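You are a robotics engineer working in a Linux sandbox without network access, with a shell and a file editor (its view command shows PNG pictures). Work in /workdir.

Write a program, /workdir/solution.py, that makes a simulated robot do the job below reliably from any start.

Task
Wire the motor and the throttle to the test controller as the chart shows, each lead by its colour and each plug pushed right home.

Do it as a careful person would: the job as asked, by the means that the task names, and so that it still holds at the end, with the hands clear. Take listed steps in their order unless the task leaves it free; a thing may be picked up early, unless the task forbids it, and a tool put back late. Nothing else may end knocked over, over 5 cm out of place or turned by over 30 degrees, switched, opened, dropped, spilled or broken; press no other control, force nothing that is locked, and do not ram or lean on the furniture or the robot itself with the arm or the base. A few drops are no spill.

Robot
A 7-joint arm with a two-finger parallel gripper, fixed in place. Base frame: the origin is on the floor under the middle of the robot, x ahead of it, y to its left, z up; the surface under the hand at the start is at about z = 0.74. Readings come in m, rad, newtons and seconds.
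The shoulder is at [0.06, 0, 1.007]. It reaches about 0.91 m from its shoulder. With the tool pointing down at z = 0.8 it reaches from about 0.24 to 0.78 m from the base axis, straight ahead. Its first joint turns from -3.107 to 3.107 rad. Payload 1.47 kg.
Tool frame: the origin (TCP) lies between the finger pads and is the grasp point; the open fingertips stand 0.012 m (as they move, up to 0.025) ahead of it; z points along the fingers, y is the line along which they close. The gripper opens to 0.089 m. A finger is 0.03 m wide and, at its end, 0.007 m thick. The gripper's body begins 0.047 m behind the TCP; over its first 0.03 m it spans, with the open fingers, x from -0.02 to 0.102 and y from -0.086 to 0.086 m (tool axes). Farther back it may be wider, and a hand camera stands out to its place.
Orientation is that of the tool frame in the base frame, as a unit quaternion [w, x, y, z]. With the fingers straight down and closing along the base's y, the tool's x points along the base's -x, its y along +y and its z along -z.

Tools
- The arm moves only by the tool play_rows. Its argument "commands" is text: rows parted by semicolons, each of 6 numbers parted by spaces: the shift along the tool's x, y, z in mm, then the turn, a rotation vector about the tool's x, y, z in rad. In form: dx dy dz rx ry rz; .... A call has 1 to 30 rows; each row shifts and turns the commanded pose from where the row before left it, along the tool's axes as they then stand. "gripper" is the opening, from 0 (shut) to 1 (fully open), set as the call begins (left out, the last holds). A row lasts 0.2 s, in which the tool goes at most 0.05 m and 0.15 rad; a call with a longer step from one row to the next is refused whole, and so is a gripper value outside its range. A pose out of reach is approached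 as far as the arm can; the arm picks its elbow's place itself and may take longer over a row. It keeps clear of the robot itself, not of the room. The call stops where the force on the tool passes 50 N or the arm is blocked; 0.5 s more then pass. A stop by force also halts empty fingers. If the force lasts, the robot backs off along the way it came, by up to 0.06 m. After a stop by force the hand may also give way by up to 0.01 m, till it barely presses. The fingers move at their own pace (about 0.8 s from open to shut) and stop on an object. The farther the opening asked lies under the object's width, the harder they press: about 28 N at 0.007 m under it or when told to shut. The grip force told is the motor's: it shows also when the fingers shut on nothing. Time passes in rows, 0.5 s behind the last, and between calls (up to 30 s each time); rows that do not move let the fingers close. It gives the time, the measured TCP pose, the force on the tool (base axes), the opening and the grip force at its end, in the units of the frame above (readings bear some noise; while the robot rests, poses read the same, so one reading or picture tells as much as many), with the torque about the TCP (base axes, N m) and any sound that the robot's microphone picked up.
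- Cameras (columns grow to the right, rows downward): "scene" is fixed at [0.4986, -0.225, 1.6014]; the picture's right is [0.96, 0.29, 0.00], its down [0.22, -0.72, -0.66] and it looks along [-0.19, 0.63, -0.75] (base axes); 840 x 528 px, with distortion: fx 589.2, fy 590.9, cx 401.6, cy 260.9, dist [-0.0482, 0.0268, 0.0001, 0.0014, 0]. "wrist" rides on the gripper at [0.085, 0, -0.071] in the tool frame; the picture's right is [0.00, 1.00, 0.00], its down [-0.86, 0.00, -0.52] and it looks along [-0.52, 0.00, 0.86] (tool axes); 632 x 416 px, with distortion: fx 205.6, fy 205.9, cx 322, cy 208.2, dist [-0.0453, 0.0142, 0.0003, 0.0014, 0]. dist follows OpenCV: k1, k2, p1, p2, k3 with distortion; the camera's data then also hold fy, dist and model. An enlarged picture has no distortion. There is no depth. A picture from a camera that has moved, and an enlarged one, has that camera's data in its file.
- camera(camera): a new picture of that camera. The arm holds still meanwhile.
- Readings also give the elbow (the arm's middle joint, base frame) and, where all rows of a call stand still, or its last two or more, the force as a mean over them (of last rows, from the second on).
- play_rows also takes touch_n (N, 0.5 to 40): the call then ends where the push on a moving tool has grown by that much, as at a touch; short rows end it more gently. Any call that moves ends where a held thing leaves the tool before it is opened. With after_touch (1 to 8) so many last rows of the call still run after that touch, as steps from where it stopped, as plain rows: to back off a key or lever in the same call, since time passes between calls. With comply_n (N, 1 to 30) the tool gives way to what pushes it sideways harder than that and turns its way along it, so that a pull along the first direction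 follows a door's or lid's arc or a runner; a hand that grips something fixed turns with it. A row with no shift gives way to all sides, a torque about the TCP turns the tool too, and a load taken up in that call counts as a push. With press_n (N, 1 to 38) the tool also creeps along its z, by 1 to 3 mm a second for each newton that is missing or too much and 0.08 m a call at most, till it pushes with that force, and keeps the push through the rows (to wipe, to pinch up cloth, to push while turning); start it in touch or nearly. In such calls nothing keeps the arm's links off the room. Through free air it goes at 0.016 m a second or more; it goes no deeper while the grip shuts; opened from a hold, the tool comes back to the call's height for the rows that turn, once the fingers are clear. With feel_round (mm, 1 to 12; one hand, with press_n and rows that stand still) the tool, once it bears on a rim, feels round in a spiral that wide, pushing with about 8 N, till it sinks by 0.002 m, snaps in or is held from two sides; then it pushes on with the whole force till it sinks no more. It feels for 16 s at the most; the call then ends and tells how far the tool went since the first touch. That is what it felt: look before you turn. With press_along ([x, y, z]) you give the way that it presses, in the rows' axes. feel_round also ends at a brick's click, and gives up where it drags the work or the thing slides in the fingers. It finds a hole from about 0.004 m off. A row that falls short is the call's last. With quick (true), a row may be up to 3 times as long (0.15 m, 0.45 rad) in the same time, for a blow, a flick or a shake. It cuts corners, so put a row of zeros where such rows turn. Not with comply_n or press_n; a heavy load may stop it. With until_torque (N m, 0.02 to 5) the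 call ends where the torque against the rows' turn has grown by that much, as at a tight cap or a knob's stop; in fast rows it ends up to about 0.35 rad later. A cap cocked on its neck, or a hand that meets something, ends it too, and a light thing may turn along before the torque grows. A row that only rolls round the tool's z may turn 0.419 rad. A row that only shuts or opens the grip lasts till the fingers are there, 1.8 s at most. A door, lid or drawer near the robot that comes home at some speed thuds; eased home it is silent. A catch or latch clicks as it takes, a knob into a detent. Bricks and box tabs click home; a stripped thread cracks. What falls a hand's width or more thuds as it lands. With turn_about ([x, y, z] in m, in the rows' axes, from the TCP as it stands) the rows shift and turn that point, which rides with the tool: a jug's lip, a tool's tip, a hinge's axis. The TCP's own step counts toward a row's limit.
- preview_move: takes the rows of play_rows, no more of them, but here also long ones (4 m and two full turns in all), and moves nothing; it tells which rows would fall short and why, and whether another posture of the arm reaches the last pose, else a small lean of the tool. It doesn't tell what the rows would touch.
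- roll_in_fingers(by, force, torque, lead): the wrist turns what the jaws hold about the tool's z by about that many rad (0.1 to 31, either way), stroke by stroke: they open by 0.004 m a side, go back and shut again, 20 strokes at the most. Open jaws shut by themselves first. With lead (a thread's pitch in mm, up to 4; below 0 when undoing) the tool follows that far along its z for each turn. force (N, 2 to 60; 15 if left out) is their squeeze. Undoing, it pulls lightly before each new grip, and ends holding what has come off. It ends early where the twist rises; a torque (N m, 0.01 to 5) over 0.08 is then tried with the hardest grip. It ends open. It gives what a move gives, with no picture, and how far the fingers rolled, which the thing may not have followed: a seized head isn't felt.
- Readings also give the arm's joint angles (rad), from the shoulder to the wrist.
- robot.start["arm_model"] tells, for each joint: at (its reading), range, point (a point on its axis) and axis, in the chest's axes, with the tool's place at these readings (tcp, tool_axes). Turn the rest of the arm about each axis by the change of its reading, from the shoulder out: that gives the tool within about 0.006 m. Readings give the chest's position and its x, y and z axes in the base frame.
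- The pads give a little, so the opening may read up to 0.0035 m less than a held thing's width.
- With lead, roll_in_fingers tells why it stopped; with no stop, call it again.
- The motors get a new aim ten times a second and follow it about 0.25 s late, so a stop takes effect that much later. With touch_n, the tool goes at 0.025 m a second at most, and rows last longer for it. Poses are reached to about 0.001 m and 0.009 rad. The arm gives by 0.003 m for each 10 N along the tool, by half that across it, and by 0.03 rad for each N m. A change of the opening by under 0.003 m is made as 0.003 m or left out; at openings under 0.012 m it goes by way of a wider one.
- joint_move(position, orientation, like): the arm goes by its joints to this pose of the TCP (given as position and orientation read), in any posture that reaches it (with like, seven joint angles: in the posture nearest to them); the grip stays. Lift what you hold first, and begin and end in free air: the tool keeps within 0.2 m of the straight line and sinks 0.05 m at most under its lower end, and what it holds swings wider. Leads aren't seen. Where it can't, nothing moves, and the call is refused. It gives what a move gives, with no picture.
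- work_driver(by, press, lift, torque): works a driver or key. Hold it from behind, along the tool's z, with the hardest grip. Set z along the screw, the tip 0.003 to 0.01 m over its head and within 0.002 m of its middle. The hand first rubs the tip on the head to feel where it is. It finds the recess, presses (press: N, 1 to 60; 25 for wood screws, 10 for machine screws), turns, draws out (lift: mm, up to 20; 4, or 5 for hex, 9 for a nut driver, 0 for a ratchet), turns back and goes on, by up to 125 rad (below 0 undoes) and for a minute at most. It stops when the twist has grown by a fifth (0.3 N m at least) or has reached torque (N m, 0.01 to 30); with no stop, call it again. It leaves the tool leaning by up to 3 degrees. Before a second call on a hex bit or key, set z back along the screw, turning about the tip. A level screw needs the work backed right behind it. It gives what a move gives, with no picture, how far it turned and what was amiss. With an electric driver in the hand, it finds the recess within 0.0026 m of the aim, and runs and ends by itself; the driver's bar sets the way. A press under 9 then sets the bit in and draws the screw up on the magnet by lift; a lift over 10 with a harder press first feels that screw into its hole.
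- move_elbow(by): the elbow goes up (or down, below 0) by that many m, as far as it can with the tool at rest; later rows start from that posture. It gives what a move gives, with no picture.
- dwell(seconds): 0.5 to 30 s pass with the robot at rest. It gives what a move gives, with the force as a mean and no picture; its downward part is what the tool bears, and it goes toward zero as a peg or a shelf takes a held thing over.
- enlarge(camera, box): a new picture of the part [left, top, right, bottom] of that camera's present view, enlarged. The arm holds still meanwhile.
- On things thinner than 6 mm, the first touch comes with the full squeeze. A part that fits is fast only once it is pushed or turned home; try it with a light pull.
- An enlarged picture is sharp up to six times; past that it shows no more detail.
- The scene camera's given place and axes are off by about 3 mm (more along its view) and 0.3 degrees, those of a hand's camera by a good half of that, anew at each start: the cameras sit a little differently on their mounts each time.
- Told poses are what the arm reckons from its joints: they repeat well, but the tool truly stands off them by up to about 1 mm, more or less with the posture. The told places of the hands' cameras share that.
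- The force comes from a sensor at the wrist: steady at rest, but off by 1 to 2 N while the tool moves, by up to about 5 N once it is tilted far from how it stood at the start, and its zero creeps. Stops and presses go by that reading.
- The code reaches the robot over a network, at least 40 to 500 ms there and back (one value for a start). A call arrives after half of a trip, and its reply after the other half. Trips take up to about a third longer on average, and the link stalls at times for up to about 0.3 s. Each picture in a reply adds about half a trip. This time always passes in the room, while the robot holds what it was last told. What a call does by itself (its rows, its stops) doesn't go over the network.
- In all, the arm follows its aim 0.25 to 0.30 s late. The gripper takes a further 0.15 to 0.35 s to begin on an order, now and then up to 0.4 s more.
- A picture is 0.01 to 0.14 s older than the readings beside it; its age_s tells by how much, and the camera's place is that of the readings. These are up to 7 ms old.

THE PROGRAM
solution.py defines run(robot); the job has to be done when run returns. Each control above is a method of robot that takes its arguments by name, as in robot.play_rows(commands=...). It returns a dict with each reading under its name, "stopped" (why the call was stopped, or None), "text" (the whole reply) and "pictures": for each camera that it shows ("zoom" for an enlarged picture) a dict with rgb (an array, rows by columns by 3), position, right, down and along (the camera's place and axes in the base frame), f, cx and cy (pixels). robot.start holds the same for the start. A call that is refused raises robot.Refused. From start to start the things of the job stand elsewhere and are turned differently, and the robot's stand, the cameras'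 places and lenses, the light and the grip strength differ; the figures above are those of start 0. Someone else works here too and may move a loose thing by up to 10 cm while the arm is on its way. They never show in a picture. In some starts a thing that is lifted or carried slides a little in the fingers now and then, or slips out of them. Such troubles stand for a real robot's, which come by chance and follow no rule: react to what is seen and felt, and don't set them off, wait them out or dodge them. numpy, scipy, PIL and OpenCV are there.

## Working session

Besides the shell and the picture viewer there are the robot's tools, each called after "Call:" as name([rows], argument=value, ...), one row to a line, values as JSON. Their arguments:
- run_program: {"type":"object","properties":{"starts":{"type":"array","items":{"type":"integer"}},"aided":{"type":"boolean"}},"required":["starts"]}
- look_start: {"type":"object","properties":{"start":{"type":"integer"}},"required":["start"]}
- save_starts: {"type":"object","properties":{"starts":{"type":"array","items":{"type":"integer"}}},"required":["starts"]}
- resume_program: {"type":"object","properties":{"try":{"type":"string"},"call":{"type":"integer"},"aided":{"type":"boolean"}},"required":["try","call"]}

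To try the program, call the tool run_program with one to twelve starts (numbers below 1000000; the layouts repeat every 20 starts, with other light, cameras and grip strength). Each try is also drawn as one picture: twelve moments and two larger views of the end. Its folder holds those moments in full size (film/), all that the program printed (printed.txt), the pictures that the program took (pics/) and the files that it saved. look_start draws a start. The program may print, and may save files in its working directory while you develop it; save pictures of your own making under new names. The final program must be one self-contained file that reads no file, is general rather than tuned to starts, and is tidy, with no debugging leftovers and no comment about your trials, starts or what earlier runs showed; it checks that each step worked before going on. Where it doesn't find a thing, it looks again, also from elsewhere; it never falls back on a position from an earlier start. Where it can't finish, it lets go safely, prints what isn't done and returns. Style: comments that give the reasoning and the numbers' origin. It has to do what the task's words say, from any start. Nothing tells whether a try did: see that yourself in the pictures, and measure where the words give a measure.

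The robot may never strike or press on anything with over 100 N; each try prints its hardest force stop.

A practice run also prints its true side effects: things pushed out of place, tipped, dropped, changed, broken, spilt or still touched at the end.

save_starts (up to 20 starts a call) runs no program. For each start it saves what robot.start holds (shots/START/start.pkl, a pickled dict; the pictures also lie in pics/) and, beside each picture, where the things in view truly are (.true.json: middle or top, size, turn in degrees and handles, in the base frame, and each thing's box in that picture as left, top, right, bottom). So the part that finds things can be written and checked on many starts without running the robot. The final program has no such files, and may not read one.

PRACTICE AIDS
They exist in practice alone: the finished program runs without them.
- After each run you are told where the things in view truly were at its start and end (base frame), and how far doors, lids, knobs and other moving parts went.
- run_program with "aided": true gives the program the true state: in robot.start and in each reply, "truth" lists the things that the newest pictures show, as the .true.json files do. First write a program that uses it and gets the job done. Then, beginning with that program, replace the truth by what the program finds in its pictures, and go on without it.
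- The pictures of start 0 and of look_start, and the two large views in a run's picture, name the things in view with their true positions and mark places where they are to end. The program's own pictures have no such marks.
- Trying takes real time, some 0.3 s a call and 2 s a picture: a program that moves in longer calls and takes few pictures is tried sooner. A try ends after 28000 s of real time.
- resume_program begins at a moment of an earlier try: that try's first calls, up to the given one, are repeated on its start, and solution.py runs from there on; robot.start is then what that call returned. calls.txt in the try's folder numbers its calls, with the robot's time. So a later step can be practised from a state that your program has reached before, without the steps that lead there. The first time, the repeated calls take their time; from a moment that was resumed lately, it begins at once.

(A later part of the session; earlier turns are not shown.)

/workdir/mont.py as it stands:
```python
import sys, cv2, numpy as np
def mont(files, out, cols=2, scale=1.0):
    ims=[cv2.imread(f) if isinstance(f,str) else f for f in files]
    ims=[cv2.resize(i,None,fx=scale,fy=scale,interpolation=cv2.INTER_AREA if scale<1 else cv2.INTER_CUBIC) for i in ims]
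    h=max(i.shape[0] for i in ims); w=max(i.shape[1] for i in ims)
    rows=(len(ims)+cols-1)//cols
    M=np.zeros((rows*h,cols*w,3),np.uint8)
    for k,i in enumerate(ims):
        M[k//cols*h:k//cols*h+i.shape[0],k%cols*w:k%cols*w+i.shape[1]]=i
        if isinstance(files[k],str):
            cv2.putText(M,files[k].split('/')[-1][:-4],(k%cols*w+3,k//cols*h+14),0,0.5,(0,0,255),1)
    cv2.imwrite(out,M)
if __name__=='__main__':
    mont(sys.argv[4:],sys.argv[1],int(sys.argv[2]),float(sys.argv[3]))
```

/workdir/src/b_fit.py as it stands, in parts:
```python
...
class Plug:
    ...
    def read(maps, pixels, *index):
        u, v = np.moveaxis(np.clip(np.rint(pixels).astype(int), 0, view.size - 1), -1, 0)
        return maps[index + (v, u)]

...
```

Call:
run_program(starts=[0,1,2,3,4,6,7,8,11,13,17,19], aided=true)

```text
start 0: the program ran to its end; ended at 29 s after 36 calls; force stops 0; side effects: none; picture: runs/007_start0/film.png
truly, at the start (base frame, m): yellow lead middle [0.158, 0.416, 0.743]; yellow plug middle [0.151, 0.54, 0.747], turned -16.0 degrees; yellow plug middle [0.228, 0.518, 0.747], turned -16.0 degrees; green lead middle [0.08, 0.54, 0.743]; green plug middle [0.106, 0.66, 0.747], turned -31.0 degrees; green plug middle [0.175, 0.619, 0.747], turned -31.0 degrees; blue lead middle [0.259, 0.378, 0.746]; blue plug middle [0.327, 0.479, 0.747], turned -55.0 degrees; blue plug middle [0.373, 0.414, 0.747], turned -55.0 degrees; white lead middle [0.279, 0.252, 0.743]; white plug middle [0.324, 0.369, 0.747], turned -40.0 degrees; white plug middle [0.386, 0.317, 0.747], turned -40.0 degrees; red lead middle [0.445, 0.135, 0.743]; red plug middle [0.514, 0.24, 0.747], turned -52.0 degrees; red plug middle [0.564, 0.177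, 0.747], turned -52.0 degrees
truly, at the end (base frame, m): yellow lead middle [0.158, 0.416, 0.743]; yellow plug middle [0.151, 0.54, 0.747], turned -16.0 degrees; yellow plug middle [0.228, 0.518, 0.747], turned -16.0 degrees; green lead middle [0.08, 0.54, 0.743]; green plug middle [0.106, 0.66, 0.747], turned -31.0 degrees; green plug middle [0.175, 0.619, 0.747], turned -31.0 degrees; blue lead middle [0.259, 0.378, 0.746]; blue plug middle [0.327, 0.479, 0.747], turned -55.0 degrees; blue plug middle [0.373, 0.414, 0.747], turned -55.0 degrees; white lead middle [0.279, 0.252, 0.743]; white plug middle [0.324, 0.369, 0.747], turned -40.0 degrees; white plug middle [0.386, 0.317, 0.747], turned -40.0 degrees; red lead middle [0.445, 0.135, 0.743]; red plug middle [0.514, 0.24, 0.747], turned -52.0 degrees; red plug middle [0.564, 0.177, 0.747], turned -52.0 degrees

start 1: the program ran to its end; ended at 34 s after 36 calls; force stops 0; side effects: none; picture: runs/007_start1/film.png
truly, at the start (base frame, m): yellow lead middle [0.242, 0.323, 0.743]; yellow plug middle [0.234, 0.447, 0.747], turned -15.0 degrees; yellow plug middle [0.311, 0.426, 0.747], turned -15.0 degrees; green lead middle [0.113, 0.599, 0.743]; green plug middle [0.206, 0.681, 0.747], turned -67.0 degrees; green plug middle [0.237, 0.607, 0.747], turned -67.0 degrees; blue lead middle [0.343, 0.231, 0.743]; blue plug middle [0.401, 0.341, 0.747], turned -46.0 degrees; blue plug middle [0.456, 0.283, 0.747], turned -46.0 degrees; white lead middle [0.45, 0.169, 0.743]; white plug middle [0.539, 0.257, 0.747], turned -64.0 degrees; white plug middle [0.574, 0.186, 0.747], turned -64.0 degrees; red lead middle [0.662, 0.063, 0.743]; red plug middle [0.691, 0.185, 0.747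], turned -32.0 degrees; red plug middle [0.759, 0.143, 0.747], turned -32.0 degrees
truly, at the end (base frame, m): yellow lead middle [0.242, 0.323, 0.743]; yellow plug middle [0.234, 0.447, 0.747], turned -15.0 degrees; yellow plug middle [0.311, 0.426, 0.747], turned -15.0 degrees; green lead middle [0.113, 0.599, 0.743]; green plug middle [0.206, 0.681, 0.747], turned -67.0 degrees; green plug middle [0.237, 0.607, 0.747], turned -67.0 degrees; blue lead middle [0.343, 0.231, 0.743]; blue plug middle [0.401, 0.341, 0.747], turned -46.0 degrees; blue plug middle [0.456, 0.283, 0.747], turned -46.0 degrees; white lead middle [0.45, 0.169, 0.743]; white plug middle [0.539, 0.257, 0.747], turned -64.0 degrees; white plug middle [0.574, 0.186, 0.747], turned -64.0 degrees; red lead middle [0.662, 0.063, 0.743]; red plug middle [0.691, 0.185, 0.747], turned -32.0 degrees; red plug middle [0.759, 0.143, 0.747], turned -32.0 degrees

start 2: the program ran to its end; ended at 47 s after 36 calls; force stops 0; side effects: none; picture: runs/007_start2/film.png
truly, at the start (base frame, m): yellow lead middle [0.342, 0.313, 0.744]; yellow plug middle [0.462, 0.285, 0.747], turned -122.0 degrees; yellow plug middle [0.42, 0.217, 0.747], turned -122.0 degrees; green lead middle [0.436, 0.42, 0.743]; green plug middle [0.551, 0.466, 0.747], turned -87.0 degrees; green plug middle [0.555, 0.387, 0.747], turned -86.0 degrees; blue lead middle [0.386, 0.237, 0.743]; blue plug middle [0.509, 0.226, 0.747], turned -114.0 degrees; blue plug middle [0.477, 0.153, 0.747], turned -114.0 degrees; white lead middle [0.307, 0.021, 0.743]; white plug middle [0.416, 0.082, 0.747], turned -79.0 degrees; white plug middle [0.431, 0.004, 0.747], turned -79.0 degrees; red lead middle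 [0.381, -0.208, 0.743]; red plug middle [0.485, -0.138, 0.747], turned -74.0 degrees; red plug middle [0.507, -0.215, 0.747], turned -74.0 degrees
truly, at the end (base frame, m): yellow lead middle [0.342, 0.313, 0.744]; yellow plug middle [0.462, 0.285, 0.747], turned -122.0 degrees; yellow plug middle [0.42, 0.217, 0.747], turned -122.0 degrees; green lead middle [0.436, 0.42, 0.743]; green plug middle [0.551, 0.466, 0.747], turned -87.0 degrees; green plug middle [0.555, 0.387, 0.747], turned -86.0 degrees; blue lead middle [0.386, 0.237, 0.743]; blue plug middle [0.509, 0.226, 0.747], turned -114.0 degrees; blue plug middle [0.477, 0.153, 0.747], turned -114.0 degrees; white lead middle [0.307, 0.021, 0.743]; white plug middle [0.416, 0.082, 0.747], turned -79.0 degrees; white plug middle [0.431, 0.004, 0.747], turned -79.0 degrees; red lead middle [0.381, -0.208, 0.743]; red plug middle [0.485, -0.138, 0.747], turned -74.0 degrees; red plug middle [0.507, -0.215, 0.747], turned -74.0 degrees

start 3: the program ran to its end; ended at 43 s after 36 calls; force stops 0; side effects: none; picture: runs/007_start3/film.png
truly, at the start (base frame, m): yellow lead middle [0.197, 0.496, 0.743]; yellow plug middle [0.298, 0.568, 0.747], turned -73.0 degrees; yellow plug middle [0.321, 0.491, 0.747], turned -73.0 degrees; green lead middle [0.158, 0.727, 0.743]; green plug middle [0.257, 0.802, 0.747], turned -72.0 degrees; green plug middle [0.282, 0.726, 0.747], turned -72.0 degrees; blue lead middle [0.363, 0.406, 0.743]; blue plug middle [0.416, 0.518, 0.747], turned -44.0 degrees; blue plug middle [0.473, 0.462, 0.747], turned -44.0 degrees; white lead middle [0.437, 0.253, 0.743]; white plug middle [0.525, 0.342, 0.747], turned -63.0 degrees; white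 plug middle [0.561, 0.271, 0.747], turned -63.0 degrees; red lead middle [0.636, 0.115, 0.743]; red plug middle [0.631, 0.24, 0.747], turned -16.0 degrees; red plug middle [0.707, 0.218, 0.747], turned -16.0 degrees
truly, at the end (base frame, m): yellow lead middle [0.197, 0.496, 0.743]; yellow plug middle [0.298, 0.568, 0.747], turned -73.0 degrees; yellow plug middle [0.321, 0.491, 0.747], turned -73.0 degrees; green lead middle [0.158, 0.727, 0.743]; green plug middle [0.257, 0.802, 0.747], turned -72.0 degrees; green plug middle [0.282, 0.726, 0.747], turned -72.0 degrees; blue lead middle [0.363, 0.406, 0.743]; blue plug middle [0.416, 0.518, 0.747], turned -44.0 degrees; blue plug middle [0.473, 0.462, 0.747], turned -44.0 degrees; white lead middle [0.437, 0.253, 0.743]; white plug middle [0.525, 0.342, 0.747], turned -63.0 degrees; white plug middle [0.561, 0.271, 0.747], turned -63.0 degrees; red lead middle [0.636, 0.115, 0.743]; red plug middle [0.631, 0.24, 0.747], turned -16.0 degrees; red plug middle [0.707, 0.218, 0.747], turned -16.0 degrees

start 4: the program ran to its end; ended at 42 s after 36 calls; force stops 0; side effects: none; picture: runs/007_start4/film.png
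truly, at the start (base frame, m): yellow lead middle [0.279, 0.489, 0.743]; yellow plug middle [0.351, 0.595, 0.747], turned -59.0 degrees; yellow plug middle [0.392, 0.526, 0.747], turned -59.0 degrees; green lead middle [0.123, 0.544, 0.743]; green plug middle [0.23, 0.606, 0.747], turned -79.0 degrees; green plug middle [0.246, 0.528, 0.747], turned -79.0 degrees; blue lead middle [0.397, 0.353, 0.743]; blue plug middle [0.477, 0.448, 0.747], turned -59.0 degrees; blue plug middle [0.518, 0.379, 0.747], turned -59.0 degrees; white lead middle [0.36, 0.273, 0.744]; white plug middle [0.444, 0.366, 0.747], turned -60.0 degrees; white plug middle [0.483, 0.297, 0.747], turned -60.0 degrees; red lead middle [0.732, 0.083, 0.743]; red plug middle [0.761, 0.205, 0.747], turned -32.0 degrees; red plug middle [0.829, 0.163, 0.747], turned -32.0 degrees
truly, at the end (base frame, m): yellow lead middle [0.279, 0.489, 0.743]; yellow plug middle [0.351, 0.595, 0.747], turned -59.0 degrees; yellow plug middle [0.392, 0.526, 0.747], turned -59.0 degrees; green lead middle [0.123, 0.544, 0.743]; green plug middle [0.23, 0.606, 0.747], turned -79.0 degrees; green plug middle [0.246, 0.528, 0.747], turned -79.0 degrees; blue lead middle [0.397, 0.353, 0.743]; blue plug middle [0.477, 0.448, 0.747], turned -59.0 degrees; blue plug middle [0.518, 0.379, 0.747], turned -59.0 degrees; white lead middle [0.36, 0.273, 0.744]; white plug middle [0.444, 0.366, 0.747], turned -60.0 degrees; white plug middle [0.483, 0.297, 0.747], turned -60.0 degrees; red lead middle [0.732, 0.083, 0.743]; red plug middle [0.761, 0.205, 0.747], turned -32.0 degrees; red plug middle [0.829, 0.163, 0.747], turned -32.0 degrees

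start 6: the program ran to its end; ended at 38 s after 36 calls; force stops 0; side effects: none; picture: runs/007_start6/film.png
truly, at the start (base frame, m): yellow lead middle [0.215, 0.488, 0.743]; yellow plug middle [0.245, 0.608, 0.747], turned -33.0 degrees; yellow plug middle [0.312, 0.565, 0.747], turned -33.0 degrees; green lead middle [0.058, 0.683, 0.743]; green plug middle [0.084, 0.804, 0.747], turned -31.0 degrees; green plug middle [0.153, 0.763, 0.747], turned -31.0 degrees; blue lead middle [0.343, 0.364, 0.743]; blue plug middle [0.348, 0.486, 0.747], turned -20.0 degrees; blue plug middle [0.423, 0.461, 0.747], turned -19.0 degrees; white lead middle [0.388, 0.262, 0.744]; white plug middle [0.383, 0.391, 0.747], turned -13.0 degrees; white plug middle [0.462, 0.361, 0.747], turned -19.0 degrees; red lead middle [0.459, 0.217, 0.744]; red plug middle [0.533, 0.316, 0.747], turned -56.0 degrees; red plug middle [0.58, 0.256, 0.747], turned -59.0 degrees
truly, at the end (base frame, m): yellow lead middle [0.215, 0.488, 0.743]; yellow plug middle [0.245, 0.608, 0.747], turned -33.0 degrees; yellow plug middle [0.312, 0.565, 0.747], turned -33.0 degrees; green lead middle [0.058, 0.683, 0.743]; green plug middle [0.084, 0.804, 0.747], turned -31.0 degrees; green plug middle [0.153, 0.763, 0.747], turned -31.0 degrees; blue lead middle [0.343, 0.364, 0.743]; blue plug middle [0.348, 0.486, 0.747], turned -20.0 degrees; blue plug middle [0.423, 0.461, 0.747], turned -19.0 degrees; white lead middle [0.388, 0.262, 0.744]; white plug middle [0.383, 0.391, 0.747], turned -13.0 degrees; white plug middle [0.462, 0.361, 0.747], turned -19.0 degrees; red lead middle [0.459, 0.217, 0.744]; red plug middle [0.533, 0.316, 0.747], turned -56.0 degrees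; red plug middle [0.58, 0.256, 0.747], turned -59.0 degrees

start 7: the program ran to its end; ended at 33 s after 36 calls; force stops 0; side effects: none; picture: runs/007_start7/film.png
truly, at the start (base frame, m): yellow lead middle [0.141, 0.421, 0.75]; yellow plug middle [0.197, 0.509, 0.747], turned -46.0 degrees; yellow plug middle [0.253, 0.452, 0.747], turned -46.0 degrees; green lead middle [0.031, 0.408, 0.741]; green plug middle [0.084, 0.521, 0.747], turned -44.0 degrees; green plug middle [0.141, 0.464, 0.747], turned -44.0 degrees; blue lead middle [0.264, 0.279, 0.743]; blue plug middle [0.323, 0.388, 0.747], turned -47.0 degrees; blue plug middle [0.377, 0.33, 0.747], turned -47.0 degrees; white lead middle [0.377, 0.209, 0.743]; white plug middle [0.449, 0.311, 0.747], turned -54.0 degrees; white plug middle [0.496, 0.246, 0.747], turned -54.0 degrees; red lead middle [0.569, 0.094, 0.743]; red plug middle [0.584, 0.219, 0.747], turned -26.0 degrees; red plug middle [0.656, 0.185, 0.747], turned -26.0 degrees
truly, at the end (base frame, m): yellow lead middle [0.141, 0.421, 0.75]; yellow plug middle [0.197, 0.509, 0.747], turned -46.0 degrees; yellow plug middle [0.253, 0.452, 0.747], turned -46.0 degrees; green lead middle [0.031, 0.408, 0.741]; green plug middle [0.084, 0.521, 0.747], turned -44.0 degrees; green plug middle [0.141, 0.464, 0.747], turned -44.0 degrees; blue lead middle [0.264, 0.279, 0.743]; blue plug middle [0.323, 0.388, 0.747], turned -47.0 degrees; blue plug middle [0.377, 0.33, 0.747], turned -47.0 degrees; white lead middle [0.377, 0.209, 0.743]; white plug middle [0.449, 0.311, 0.747], turned -54.0 degrees; white plug middle [0.496, 0.246, 0.747], turned -54.0 degrees; red lead middle [0.569, 0.094, 0.743];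 red plug middle [0.584, 0.219, 0.747], turned -26.0 degrees; red plug middle [0.656, 0.185, 0.747], turned -26.0 degrees

start 8: the program ran to its end; ended at 32 s after 36 calls; force stops 0; side effects: none; picture: runs/007_start8/film.png
truly, at the start (base frame, m): yellow lead middle [0.351, 0.291, 0.743]; yellow plug middle [0.425, 0.384, 0.747], turned -54.0 degrees; yellow plug middle [0.475, 0.324, 0.747], turned -63.0 degrees; green lead middle [0.309, 0.398, 0.743]; green plug middle [0.343, 0.522, 0.747], turned -26.0 degrees; green plug middle [0.404, 0.468, 0.747], turned -28.0 degrees; blue lead middle [0.478, 0.291, 0.743]; blue plug middle [0.541, 0.397, 0.747], turned -52.0 degrees; blue plug middle [0.594, 0.336, 0.747], turned -49.0 degrees; white lead middle [0.485, 0.17, 0.743]; white plug middle [0.55, 0.277, 0.747], turned -50.0 degrees; white plug middle [0.602, 0.216, 0.747], turned -50.0 degrees; red lead middle [0.705, 0.013, 0.743]; red plug middle [0.722, 0.138, 0.747], turned -26.0 degrees; red plug middle [0.794, 0.102, 0.747], turned -26.0 degrees
truly, at the end (base frame, m): yellow lead middle [0.351, 0.291, 0.743]; yellow plug middle [0.425, 0.384, 0.747], turned -54.0 degrees; yellow plug middle [0.475, 0.324, 0.747], turned -63.0 degrees; green lead middle [0.309, 0.398, 0.743]; green plug middle [0.343, 0.522, 0.747], turned -26.0 degrees; green plug middle [0.404, 0.468, 0.747], turned -28.0 degrees; blue lead middle [0.478, 0.291, 0.743]; blue plug middle [0.541, 0.397, 0.747], turned -52.0 degrees; blue plug middle [0.594, 0.336, 0.747], turned -49.0 degrees; white lead middle [0.485, 0.17, 0.743]; white plug middle [0.55, 0.277, 0.747], turned -50.0 degrees; white plug middle [0.602, 0.216, 0.747],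 turned -50.0 degrees; red lead middle [0.705, 0.013, 0.743]; red plug middle [0.722, 0.138, 0.747], turned -26.0 degrees; red plug middle [0.794, 0.102, 0.747], turned -26.0 degrees

start 11: the program ran to its end; ended at 43 s after 36 calls; force stops 0; side effects: none; picture: runs/007_start11/film.png
truly, at the start (base frame, m): yellow lead middle [0.215, 0.433, 0.743]; yellow plug middle [0.229, 0.546, 0.747], turned -15.0 degrees; yellow plug middle [0.306, 0.525, 0.747], turned -15.0 degrees; green lead middle [0.103, 0.631, 0.743]; green plug middle [0.124, 0.753, 0.747], turned -29.0 degrees; green plug middle [0.194, 0.714, 0.747], turned -29.0 degrees; blue lead middle [0.249, 0.34, 0.743]; blue plug middle [0.299, 0.453, 0.747], turned -43.0 degrees; blue plug middle [0.358, 0.399, 0.747], turned -43.0 degrees; white lead middle [0.335, 0.221, 0.743]; white plug middle [0.374, 0.341, 0.747], turned -36.0 degrees; white plug middle [0.438, 0.293, 0.747], turned -36.0 degrees; red lead middle [0.559, 0.175, 0.743]; red plug middle [0.656, 0.255, 0.747], turned -69.0 degrees; red plug middle [0.685, 0.181, 0.747], turned -69.0 degrees
truly, at the end (base frame, m): yellow lead middle [0.215, 0.433, 0.743]; yellow plug middle [0.229, 0.546, 0.747], turned -15.0 degrees; yellow plug middle [0.306, 0.525, 0.747], turned -15.0 degrees; green lead middle [0.103, 0.631, 0.743]; green plug middle [0.124, 0.753, 0.747], turned -29.0 degrees; green plug middle [0.194, 0.714, 0.747], turned -29.0 degrees; blue lead middle [0.249, 0.34, 0.743]; blue plug middle [0.299, 0.453, 0.747], turned -43.0 degrees; blue plug middle [0.358, 0.399, 0.747], turned -43.0 degrees; white lead middle [0.335, 0.221, 0.743]; white plug middle [0.374, 0.341, 0.747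], turned -36.0 degrees; white plug middle [0.438, 0.293, 0.747], turned -36.0 degrees; red lead middle [0.559, 0.175, 0.743]; red plug middle [0.656, 0.255, 0.747], turned -69.0 degrees; red plug middle [0.685, 0.181, 0.747], turned -69.0 degrees

start 13: the program ran to its end; ended at 38 s after 36 calls; force stops 0; side effects: none; picture: runs/007_start13/film.png
truly, at the start (base frame, m): yellow lead middle [0.286, 0.436, 0.743]; yellow plug middle [0.366, 0.53, 0.747], turned -59.0 degrees; yellow plug middle [0.407, 0.461, 0.747], turned -59.0 degrees; green lead middle [0.225, 0.622, 0.743]; green plug middle [0.258, 0.741, 0.747], turned -34.0 degrees; green plug middle [0.324, 0.696, 0.747], turned -34.0 degrees; blue lead middle [0.385, 0.374, 0.743]; blue plug middle [0.478, 0.456, 0.747], turned -67.0 degrees; blue plug middle [0.509, 0.382, 0.747], turned -67.0 degrees; white lead middle [0.514, 0.202, 0.743]; white plug middle [0.586, 0.304, 0.747], turned -54.0 degrees; white plug middle [0.633, 0.24, 0.747], turned -54.0 degrees; red lead middle [0.777, 0.144, 0.743]; red plug middle [0.798, 0.268, 0.747], turned -28.0 degrees; red plug middle [0.869, 0.23, 0.747], turned -28.0 degrees
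truly, at the end (base frame, m): yellow lead middle [0.286, 0.436, 0.743]; yellow plug middle [0.366, 0.53, 0.747], turned -59.0 degrees; yellow plug middle [0.407, 0.461, 0.747], turned -59.0 degrees; green lead middle [0.225, 0.622, 0.743]; green plug middle [0.258, 0.741, 0.747], turned -34.0 degrees; green plug middle [0.324, 0.696, 0.747], turned -34.0 degrees; blue lead middle [0.385, 0.374, 0.743]; blue plug middle [0.478, 0.456, 0.747], turned -67.0 degrees; blue plug middle [0.509, 0.382, 0.747], turned -67.0 degrees; white lead middle [0.514, 0.202, 0.743]; white plug middle [0.586, 0.304, 0.747], turned -54.0 degrees; white plug middle [0.633, 0.24, 0.747], turned -54.0 degrees; red lead middle [0.777, 0.144, 0.743]; red plug middle [0.798, 0.268, 0.747], turned -28.0 degrees; red plug middle [0.869, 0.23, 0.747], turned -28.0 degrees

start 17: the program ran to its end; ended at 33 s after 36 calls; force stops 0; side effects: none; picture: runs/007_start17/film.png
truly, at the start (base frame, m): yellow lead middle [0.153, 0.412, 0.743]; yellow plug middle [0.183, 0.531, 0.747], turned -32.0 degrees; yellow plug middle [0.251, 0.488, 0.747], turned -33.0 degrees; green lead middle [0.014, 0.706, 0.743]; green plug middle [0.116, 0.775, 0.747], turned -74.0 degrees; green plug middle [0.138, 0.698, 0.747], turned -74.0 degrees; blue lead middle [0.187, 0.406, 0.744]; blue plug middle [0.298, 0.467, 0.747], turned -77.0 degrees; blue plug middle [0.307, 0.385, 0.747], turned -81.0 degrees; white lead middle [0.412, 0.208, 0.743]; white plug middle [0.395, 0.332, 0.747], turned -11.0 degrees; white plug middle [0.473, 0.317, 0.747], turned -11.0 degrees; red lead middle [0.476, 0.044, 0.743]; red plug middle [0.471, 0.169, 0.747], turned -16.0 degrees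; red plug middle [0.548, 0.147, 0.747], turned -16.0 degrees
truly, at the end (base frame, m): yellow lead middle [0.153, 0.412, 0.743]; yellow plug middle [0.183, 0.531, 0.747], turned -32.0 degrees; yellow plug middle [0.251, 0.488, 0.747], turned -33.0 degrees; green lead middle [0.014, 0.706, 0.743]; green plug middle [0.116, 0.775, 0.747], turned -74.0 degrees; green plug middle [0.138, 0.698, 0.747], turned -74.0 degrees; blue lead middle [0.187, 0.406, 0.744]; blue plug middle [0.298, 0.467, 0.747], turned -77.0 degrees; blue plug middle [0.307, 0.385, 0.747], turned -81.0 degrees; white lead middle [0.412, 0.208, 0.743]; white plug middle [0.395, 0.332, 0.747], turned -11.0 degrees; white plug middle [0.473, 0.317, 0.747], turned -11.0 degrees; red lead middle [0.476, 0.044, 0.743]; red plug middle [0.471, 0.169, 0.747], turned -16.0 degrees; red plug middle [0.548, 0.147, 0.747], turned -16.0 degrees

start 19: the program ran to its end; ended at 30 s after 36 calls; force stops 0; side effects: none; picture: runs/007_start19/film.png
truly, at the start (base frame, m): yellow lead middle [0.307, 0.326, 0.743]; yellow plug middle [0.338, 0.443, 0.747], turned -34.0 degrees; yellow plug middle [0.406, 0.404, 0.747], turned -36.0 degrees; green lead middle [0.274, 0.562, 0.743]; green plug middle [0.26, 0.685, 0.747], turned -12.0 degrees; green plug middle [0.338, 0.668, 0.747], turned -12.0 degrees; blue lead middle [0.375, 0.38, 0.743]; blue plug middle [0.467, 0.465, 0.747], turned -62.0 degrees; blue plug middle [0.498, 0.39, 0.747], turned -63.0 degrees; white lead middle [0.473, 0.288, 0.743]; white plug middle [0.578, 0.356, 0.747], turned -76.0 degrees; white plug middle [0.598, 0.279, 0.747], turned -76.0 degrees; red lead middle [0.835, 0.145, 0.743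]; red plug middle [0.808, 0.268, 0.747], turned -6.0 degrees; red plug middle [0.888, 0.26, 0.747], turned -6.0 degrees
truly, at the end (base frame, m): yellow lead middle [0.307, 0.326, 0.743]; yellow plug middle [0.338, 0.443, 0.747], turned -34.0 degrees; yellow plug middle [0.406, 0.404, 0.747], turned -36.0 degrees; green lead middle [0.274, 0.562, 0.743]; green plug middle [0.26, 0.685, 0.747], turned -12.0 degrees; green plug middle [0.338, 0.668, 0.747], turned -12.0 degrees; blue lead middle [0.375, 0.38, 0.743]; blue plug middle [0.467, 0.465, 0.747], turned -62.0 degrees; blue plug middle [0.498, 0.39, 0.747], turned -63.0 degrees; white lead middle [0.473, 0.288, 0.743]; white plug middle [0.578, 0.356, 0.747], turned -76.0 degrees; white plug middle [0.598, 0.279, 0.747], turned -76.0 degrees; red lead middle [0.835, 0.145, 0.743]; red plug middle [0.808, 0.268, 0.747], turned -6.0 degrees; red plug middle [0.888, 0.26, 0.747], turned -6.0 degrees
```

```bash
cd /workdir && cat > dev.py <<'E'
import pickle, sys, numpy as np, cv2, glob
sys.path.insert(0,'/workdir')
def folder(run,start=None):
    return sorted(glob.glob('/workdir/runs/%03d_start%s'%(run,'*' if start is None else start)))[0]
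def starts(run):
    return sorted(int(d.split('start')[1]) for d in glob.glob('/workdir/runs/%03d_start*'%run))
def load(run,start=None):
    d=folder(run,start); out=[]
    with open(d+'/log.pkl','rb') as f:
        while True:
            try: out.append(pickle.load(f))
            except EOFError: return out
def parts(*names):
    ns={'say':print}
    if not names: names=[n.split('/')[-1][:-3] for n in sorted(glob.glob('/workdir/src/[a-y]_*.py'))]
    for n in names: exec(compile(open('/workdir/src/'+n+'.py').read(),n+'.py','exec'),ns)
    return ns
E
ls runs/007_start13/pics; cat runs/007_start13/out.txt | cut -c1-260 | head -50; python3 mont.py tmp/a.png 3 1 $(ls runs/007_start13/pics/*.png | sed -n '3,16p' | grep -v scene)
```

```text
000_scene.json
000_scene.png
000_wrist.json
000_wrist.png
004_wrist.json
004_wrist.png
008_zoom.json
008_zoom.png
013_zoom.json
013_zoom.png
016_zoom.json
016_zoom.png
020_zoom.json
020_zoom.png
023_zoom.json
023_zoom.png
027_zoom.json
027_zoom.png
030_zoom.json
030_zoom.png
031_scene.json
031_scene.png
034_zoom.json
034_zoom.png
035_scene.json
035_scene.png
038_zoom.json
038_zoom.png
039_scene.json
039_scene.png
040_wrist.json
040_wrist.png
   > 9.824940936476361 [0.52528244 0.48687309 0.74      ] 45.22557488535459
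#1 t=2.0 {'commands': '6 rows'} p=[0.4222, 0.3274, 1.0278] F=[-0.3, -0.2, -0.3] T=[0.04, -0.04, 0.01] w=0.0888 g=0.0 J=[0.7, 0.03, 0.04, 1.83, -0.0, 1.28, -0.05]  (1.6s)
#2 t=3.4 {'commands': '3 rows'} p=[0.3949, 0.3558, 1.009] F=[0.1, 0.1, 0.1] T=[-0.02, 0.02, -0.01] w=0.0888 g=0.0 J=[0.73, -0.15, 0.08, 2.16, 0.01, 0.86, 0.01]  (1.0s)
#3 t=4.5 {'commands': '1 rows'} p=[0.3952, 0.3557, 1.0093] F=[0.1, 0.0, 0.0] T=[-0.01, 0.01, -0.01] w=0.0888 g=0.1 J=[0.73, -0.15, 0.08, 2.16, 0.01, 0.87, 0.01] mean force: [0.07, -0.09, 0.07] (1.1s)
#4 camera {'camera': 'wrist'} 
   > 8.806547052543277 [0.52417229 0.47902783 0.74      ]
#5 t=7.4 {'commands': '8 rows', 'gripper': 0.33707865168539325} p=[0.2737, 0.5115, 0.8536] F=[0.2, -0.6, 0.0] T=[0.07, 0.03, 0.01] w=0.0305 g=0.0 J=[0.97, 0.27, 0.22, 2.17, -0.47, 0.43, 0.8]  (2.0s)
#6 t=8.4 {'commands': '1 rows'} p=[0.2735, 0.5114, 0.8539] F=[0.1, -0.1, -0.1] T=[0.0, 0.01, 0.0] w=0.0305 g=0.1 J=[0.97, 0.27, 0.22, 2.17, -0.47, 0.43, 0.8] mean force: [0.02, -0.17, -0.01] (1.4s)
#7 enlarge {'camera': 'wrist', 'box': [269, 210, 375, 279]} 
#8 t=10.6 {'commands': '1 rows', 'gripper': 1.0} p=[0.2735, 0.5114, 0.8538] F=[-0.1, -0.2, 0.2] T=[0.0, -0.01, -0.01] w=0.0885 g=0.2 J=[0.97, 0.27, 0.22, 2.17, -0.47, 0.43, 0.8] mean force: [0.03, -0.2, 0.01] (1.8s)
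#9 t=11.6 {'commands': '1 rows'} p=[0.2735, 0.5114, 0.8538] F=[-0.1, -0.2, 0.2] T=[0.0, -0.01, -0.01] w=0.0885 g=0.1 J=[0.97, 0.27, 0.22, 2.17, -0.47, 0.43, 0.8]  (0.8s)
#10 t=12.6 {'commands': '1 rows'} p=[0.2735, 0.5114, 0.8538] F=[-0.1, -0.2, 0.1] T=[0.01, -0.01, -0.01] w=0.0885 g=0.0 J=[0.97, 0.27, 0.22, 2.17, -0.47, 0.43, 0.8] mean force: [0.03, -0.2, 0.0] (0.9s)
#11 enlarge {'camera': 'wrist', 'box': [178, 0, 465, 189]} 
#12 t=14.5 {'commands': '3 rows'} p=[0.343, 0.4391, 0.8553] F=[-0.2, 0.2, -0.1] T=[-0.05, -0.05, -0.03] w=0.0885 g=0.0 J=[0.78, 0.17, 0.22, 2.32, -0.35, 0.33, 0.5]  (1.3s)
#13 t=15.6 {'commands': '1 rows'} p=[0.3431, 0.4396, 0.8554] F=[0.1, 0.0, 0.1] T=[-0.02, 0.02, -0.01] w=0.0885 g=0.1 J=[0.78, 0.17, 0.22, 2.32, -0.35, 0.33, 0.51] mean force: [-0.16, -0.03, -0.13] (1.0s)
#14 enlarge {'camera': 'wrist', 'box': [179, 0, 466, 189]} 
#15 t=17.3 {'commands': '3 rows'} p=[0.414, 0.3696, 0.8539] F=[-0.7, -0.2, 0.4] T=[-0.01, -0.1, -0.04] w=0.0885 g=0.0 J=[0.56, 0.14, 0.23, 2.37, -0.12, 0.29, 0.11]  (1.0s)
#16 t=18.3 {'commands': '1 rows'} p=[0.4141, 0.3698, 0.854] F=[-0.2, 0.3, 0.4] T=[-0.07, -0.01, -0.02] w=0.0885 g=0.0 J=[0.57, 0.14, 0.23, 2.37, -0.12, 0.29, 0.12] mean force: [-0.36, 0.0, 0.3] (0.6s)
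#17 enlarge {'camera': 'wrist', 'box': [179, 0, 466, 189]} 
#18 t=20.2 {'commands': '3 rows'} p=[0.4845, 0.2979, 0.8543] F=[-0.3, 0.2, 0.3] T=[-0.06, -0.02, -0.02] w=0.0885 g=0.1 J=[0.36, 0.16, 0.24, 2.34, 0.1, 0.3, -0.28]  (1.1s)
#19 t=21.2 {'commands': '1 rows'} p=[0.4844, 0.2977, 0.8544] F=[-0.3, 0.2, 0.0] T=[-0.04, -0.04, -0.03] w=0.0885 g=0.1 J=[0.36, 0.16, 0.24, 2.35, 0.09, 0.3, -0.27] mean force: [-0.2, 0.07, 0.01] (0.9s)
#20 enlarge {'camera': 'wrist', 'box': [178, 0, 465, 189]} 
#21 t=23.0 {'commands': '3 rows'} p=[0.5544, 0.2282, 0.8543] F=[-0.3, 0.3, 0.1] T=[-0.06, -0.04, -0.03] w=0.0885 g=0.1 J=[0.26, 0.23, 0.16, 2.22, 0.25, 0.37, -0.6]  (1.1s)
#22 t=24.0 {'commands': '1 rows'} p=[0.5552, 0.2276, 0.854] F=[0.1, -0.1, 0.0] T=[0.0, 0.01, 0.01] w=0.0885 g=0.0 J=[0.26, 0.24, 0.16, 2.22, 0.25, 0.37, -0.59] mean force: [-0.06, 0.15, 0.04] (0.6s)
#23 enlarge {'camera': 'wrist', 'box': [178, 0, 466, 189]} 
#24 t=26.5 {'commands': '6 rows'} p=[0.6314, 0.1895, 1.0274] F=[-0.3, 0.0, -0.1] T=[0.01, -0.06, -0.01] w=0.0885 g=0.0 J=[0.19, 0.21, 0.09, 1.7, 0.16, 0.96, -0.58]  (1.9s)
#25 t=27.6 {'commands': '1 rows'} p=[0.6311, 0.1897, 1.0269] F=[-0.1, -0.1, -0.2] T=[0.01, -0.03, -0.01] w=0.0885 g=0.0 J=[0.19, 0.21, 0.09, 1.7, 0.16, 0.96, -0.58] mean force: [-0.08, -0.05, -0.09] (0.8s)
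#26 enlarge {'camera': 'wrist', 'box': [136, 54, 507, 299]} 
#27 camera {'camera': 'scene'} 
#28 t=31.1 {'commands': '9 rows'} p=[0.3974, 0.3507, 1.0262] F=[-0.2, -0.4, 0.2] T=[0.04, -0.02, 0.0] w=0.0885 g=0.0 J=[0.42, -0.21, 0.36, 2.18, 0.1, 0.85, -0.05]  (2.3s)
#29 t=32.1 {'commands': '1 rows'} p=[0.3971, 0.3512, 1.0263] F=[-0.4, -0.4, -0.2] T=[0.06, -0.06, -0.01] w=0.0885 g=0.2 J=[0.42, -0.21, 0.36, 2.18, 0.1, 0.85, -0.05] mean force: [-0.15, -0.38, -0.06] (0.6s)
#30 enlarge {'camera': 'wrist', 'box': [136, 53, 508, 298]} 
#31 camera {'camera': 'scene'} 
#32 t=35.7 {'commands': '9 rows'} p=[0.235, 0.5868, 1.0269] F=[-0.2, 0.0, -0.2] T=[0.02, -0.01, 0.0] w=0.0885 g=0.1 J=[0.76, 0.31, 0.67, 1.63, -0.43, 1.04, 0.77]  (2.1s)
#33 t=36.7 {'commands': '1 rows'} p=[0.235, 0.5865, 1.0276] F=[-0.1, -0.6, -0.1] T=[0.07, -0.02, 0.01] w=0.0885 g=0.1 J=[0.76, 0.31, 0.67, 1.63, -0.42, 1.03, 0.77] mean force: [-0.04, -0.29, 0.1] (0.7s)
#34 enlarge {'camera': 'wrist', 'box': [137, 55, 509, 299]} 
#35 camera {'camera': 'scene'} 
#36 camera {'camera': 'wrist'} 
```

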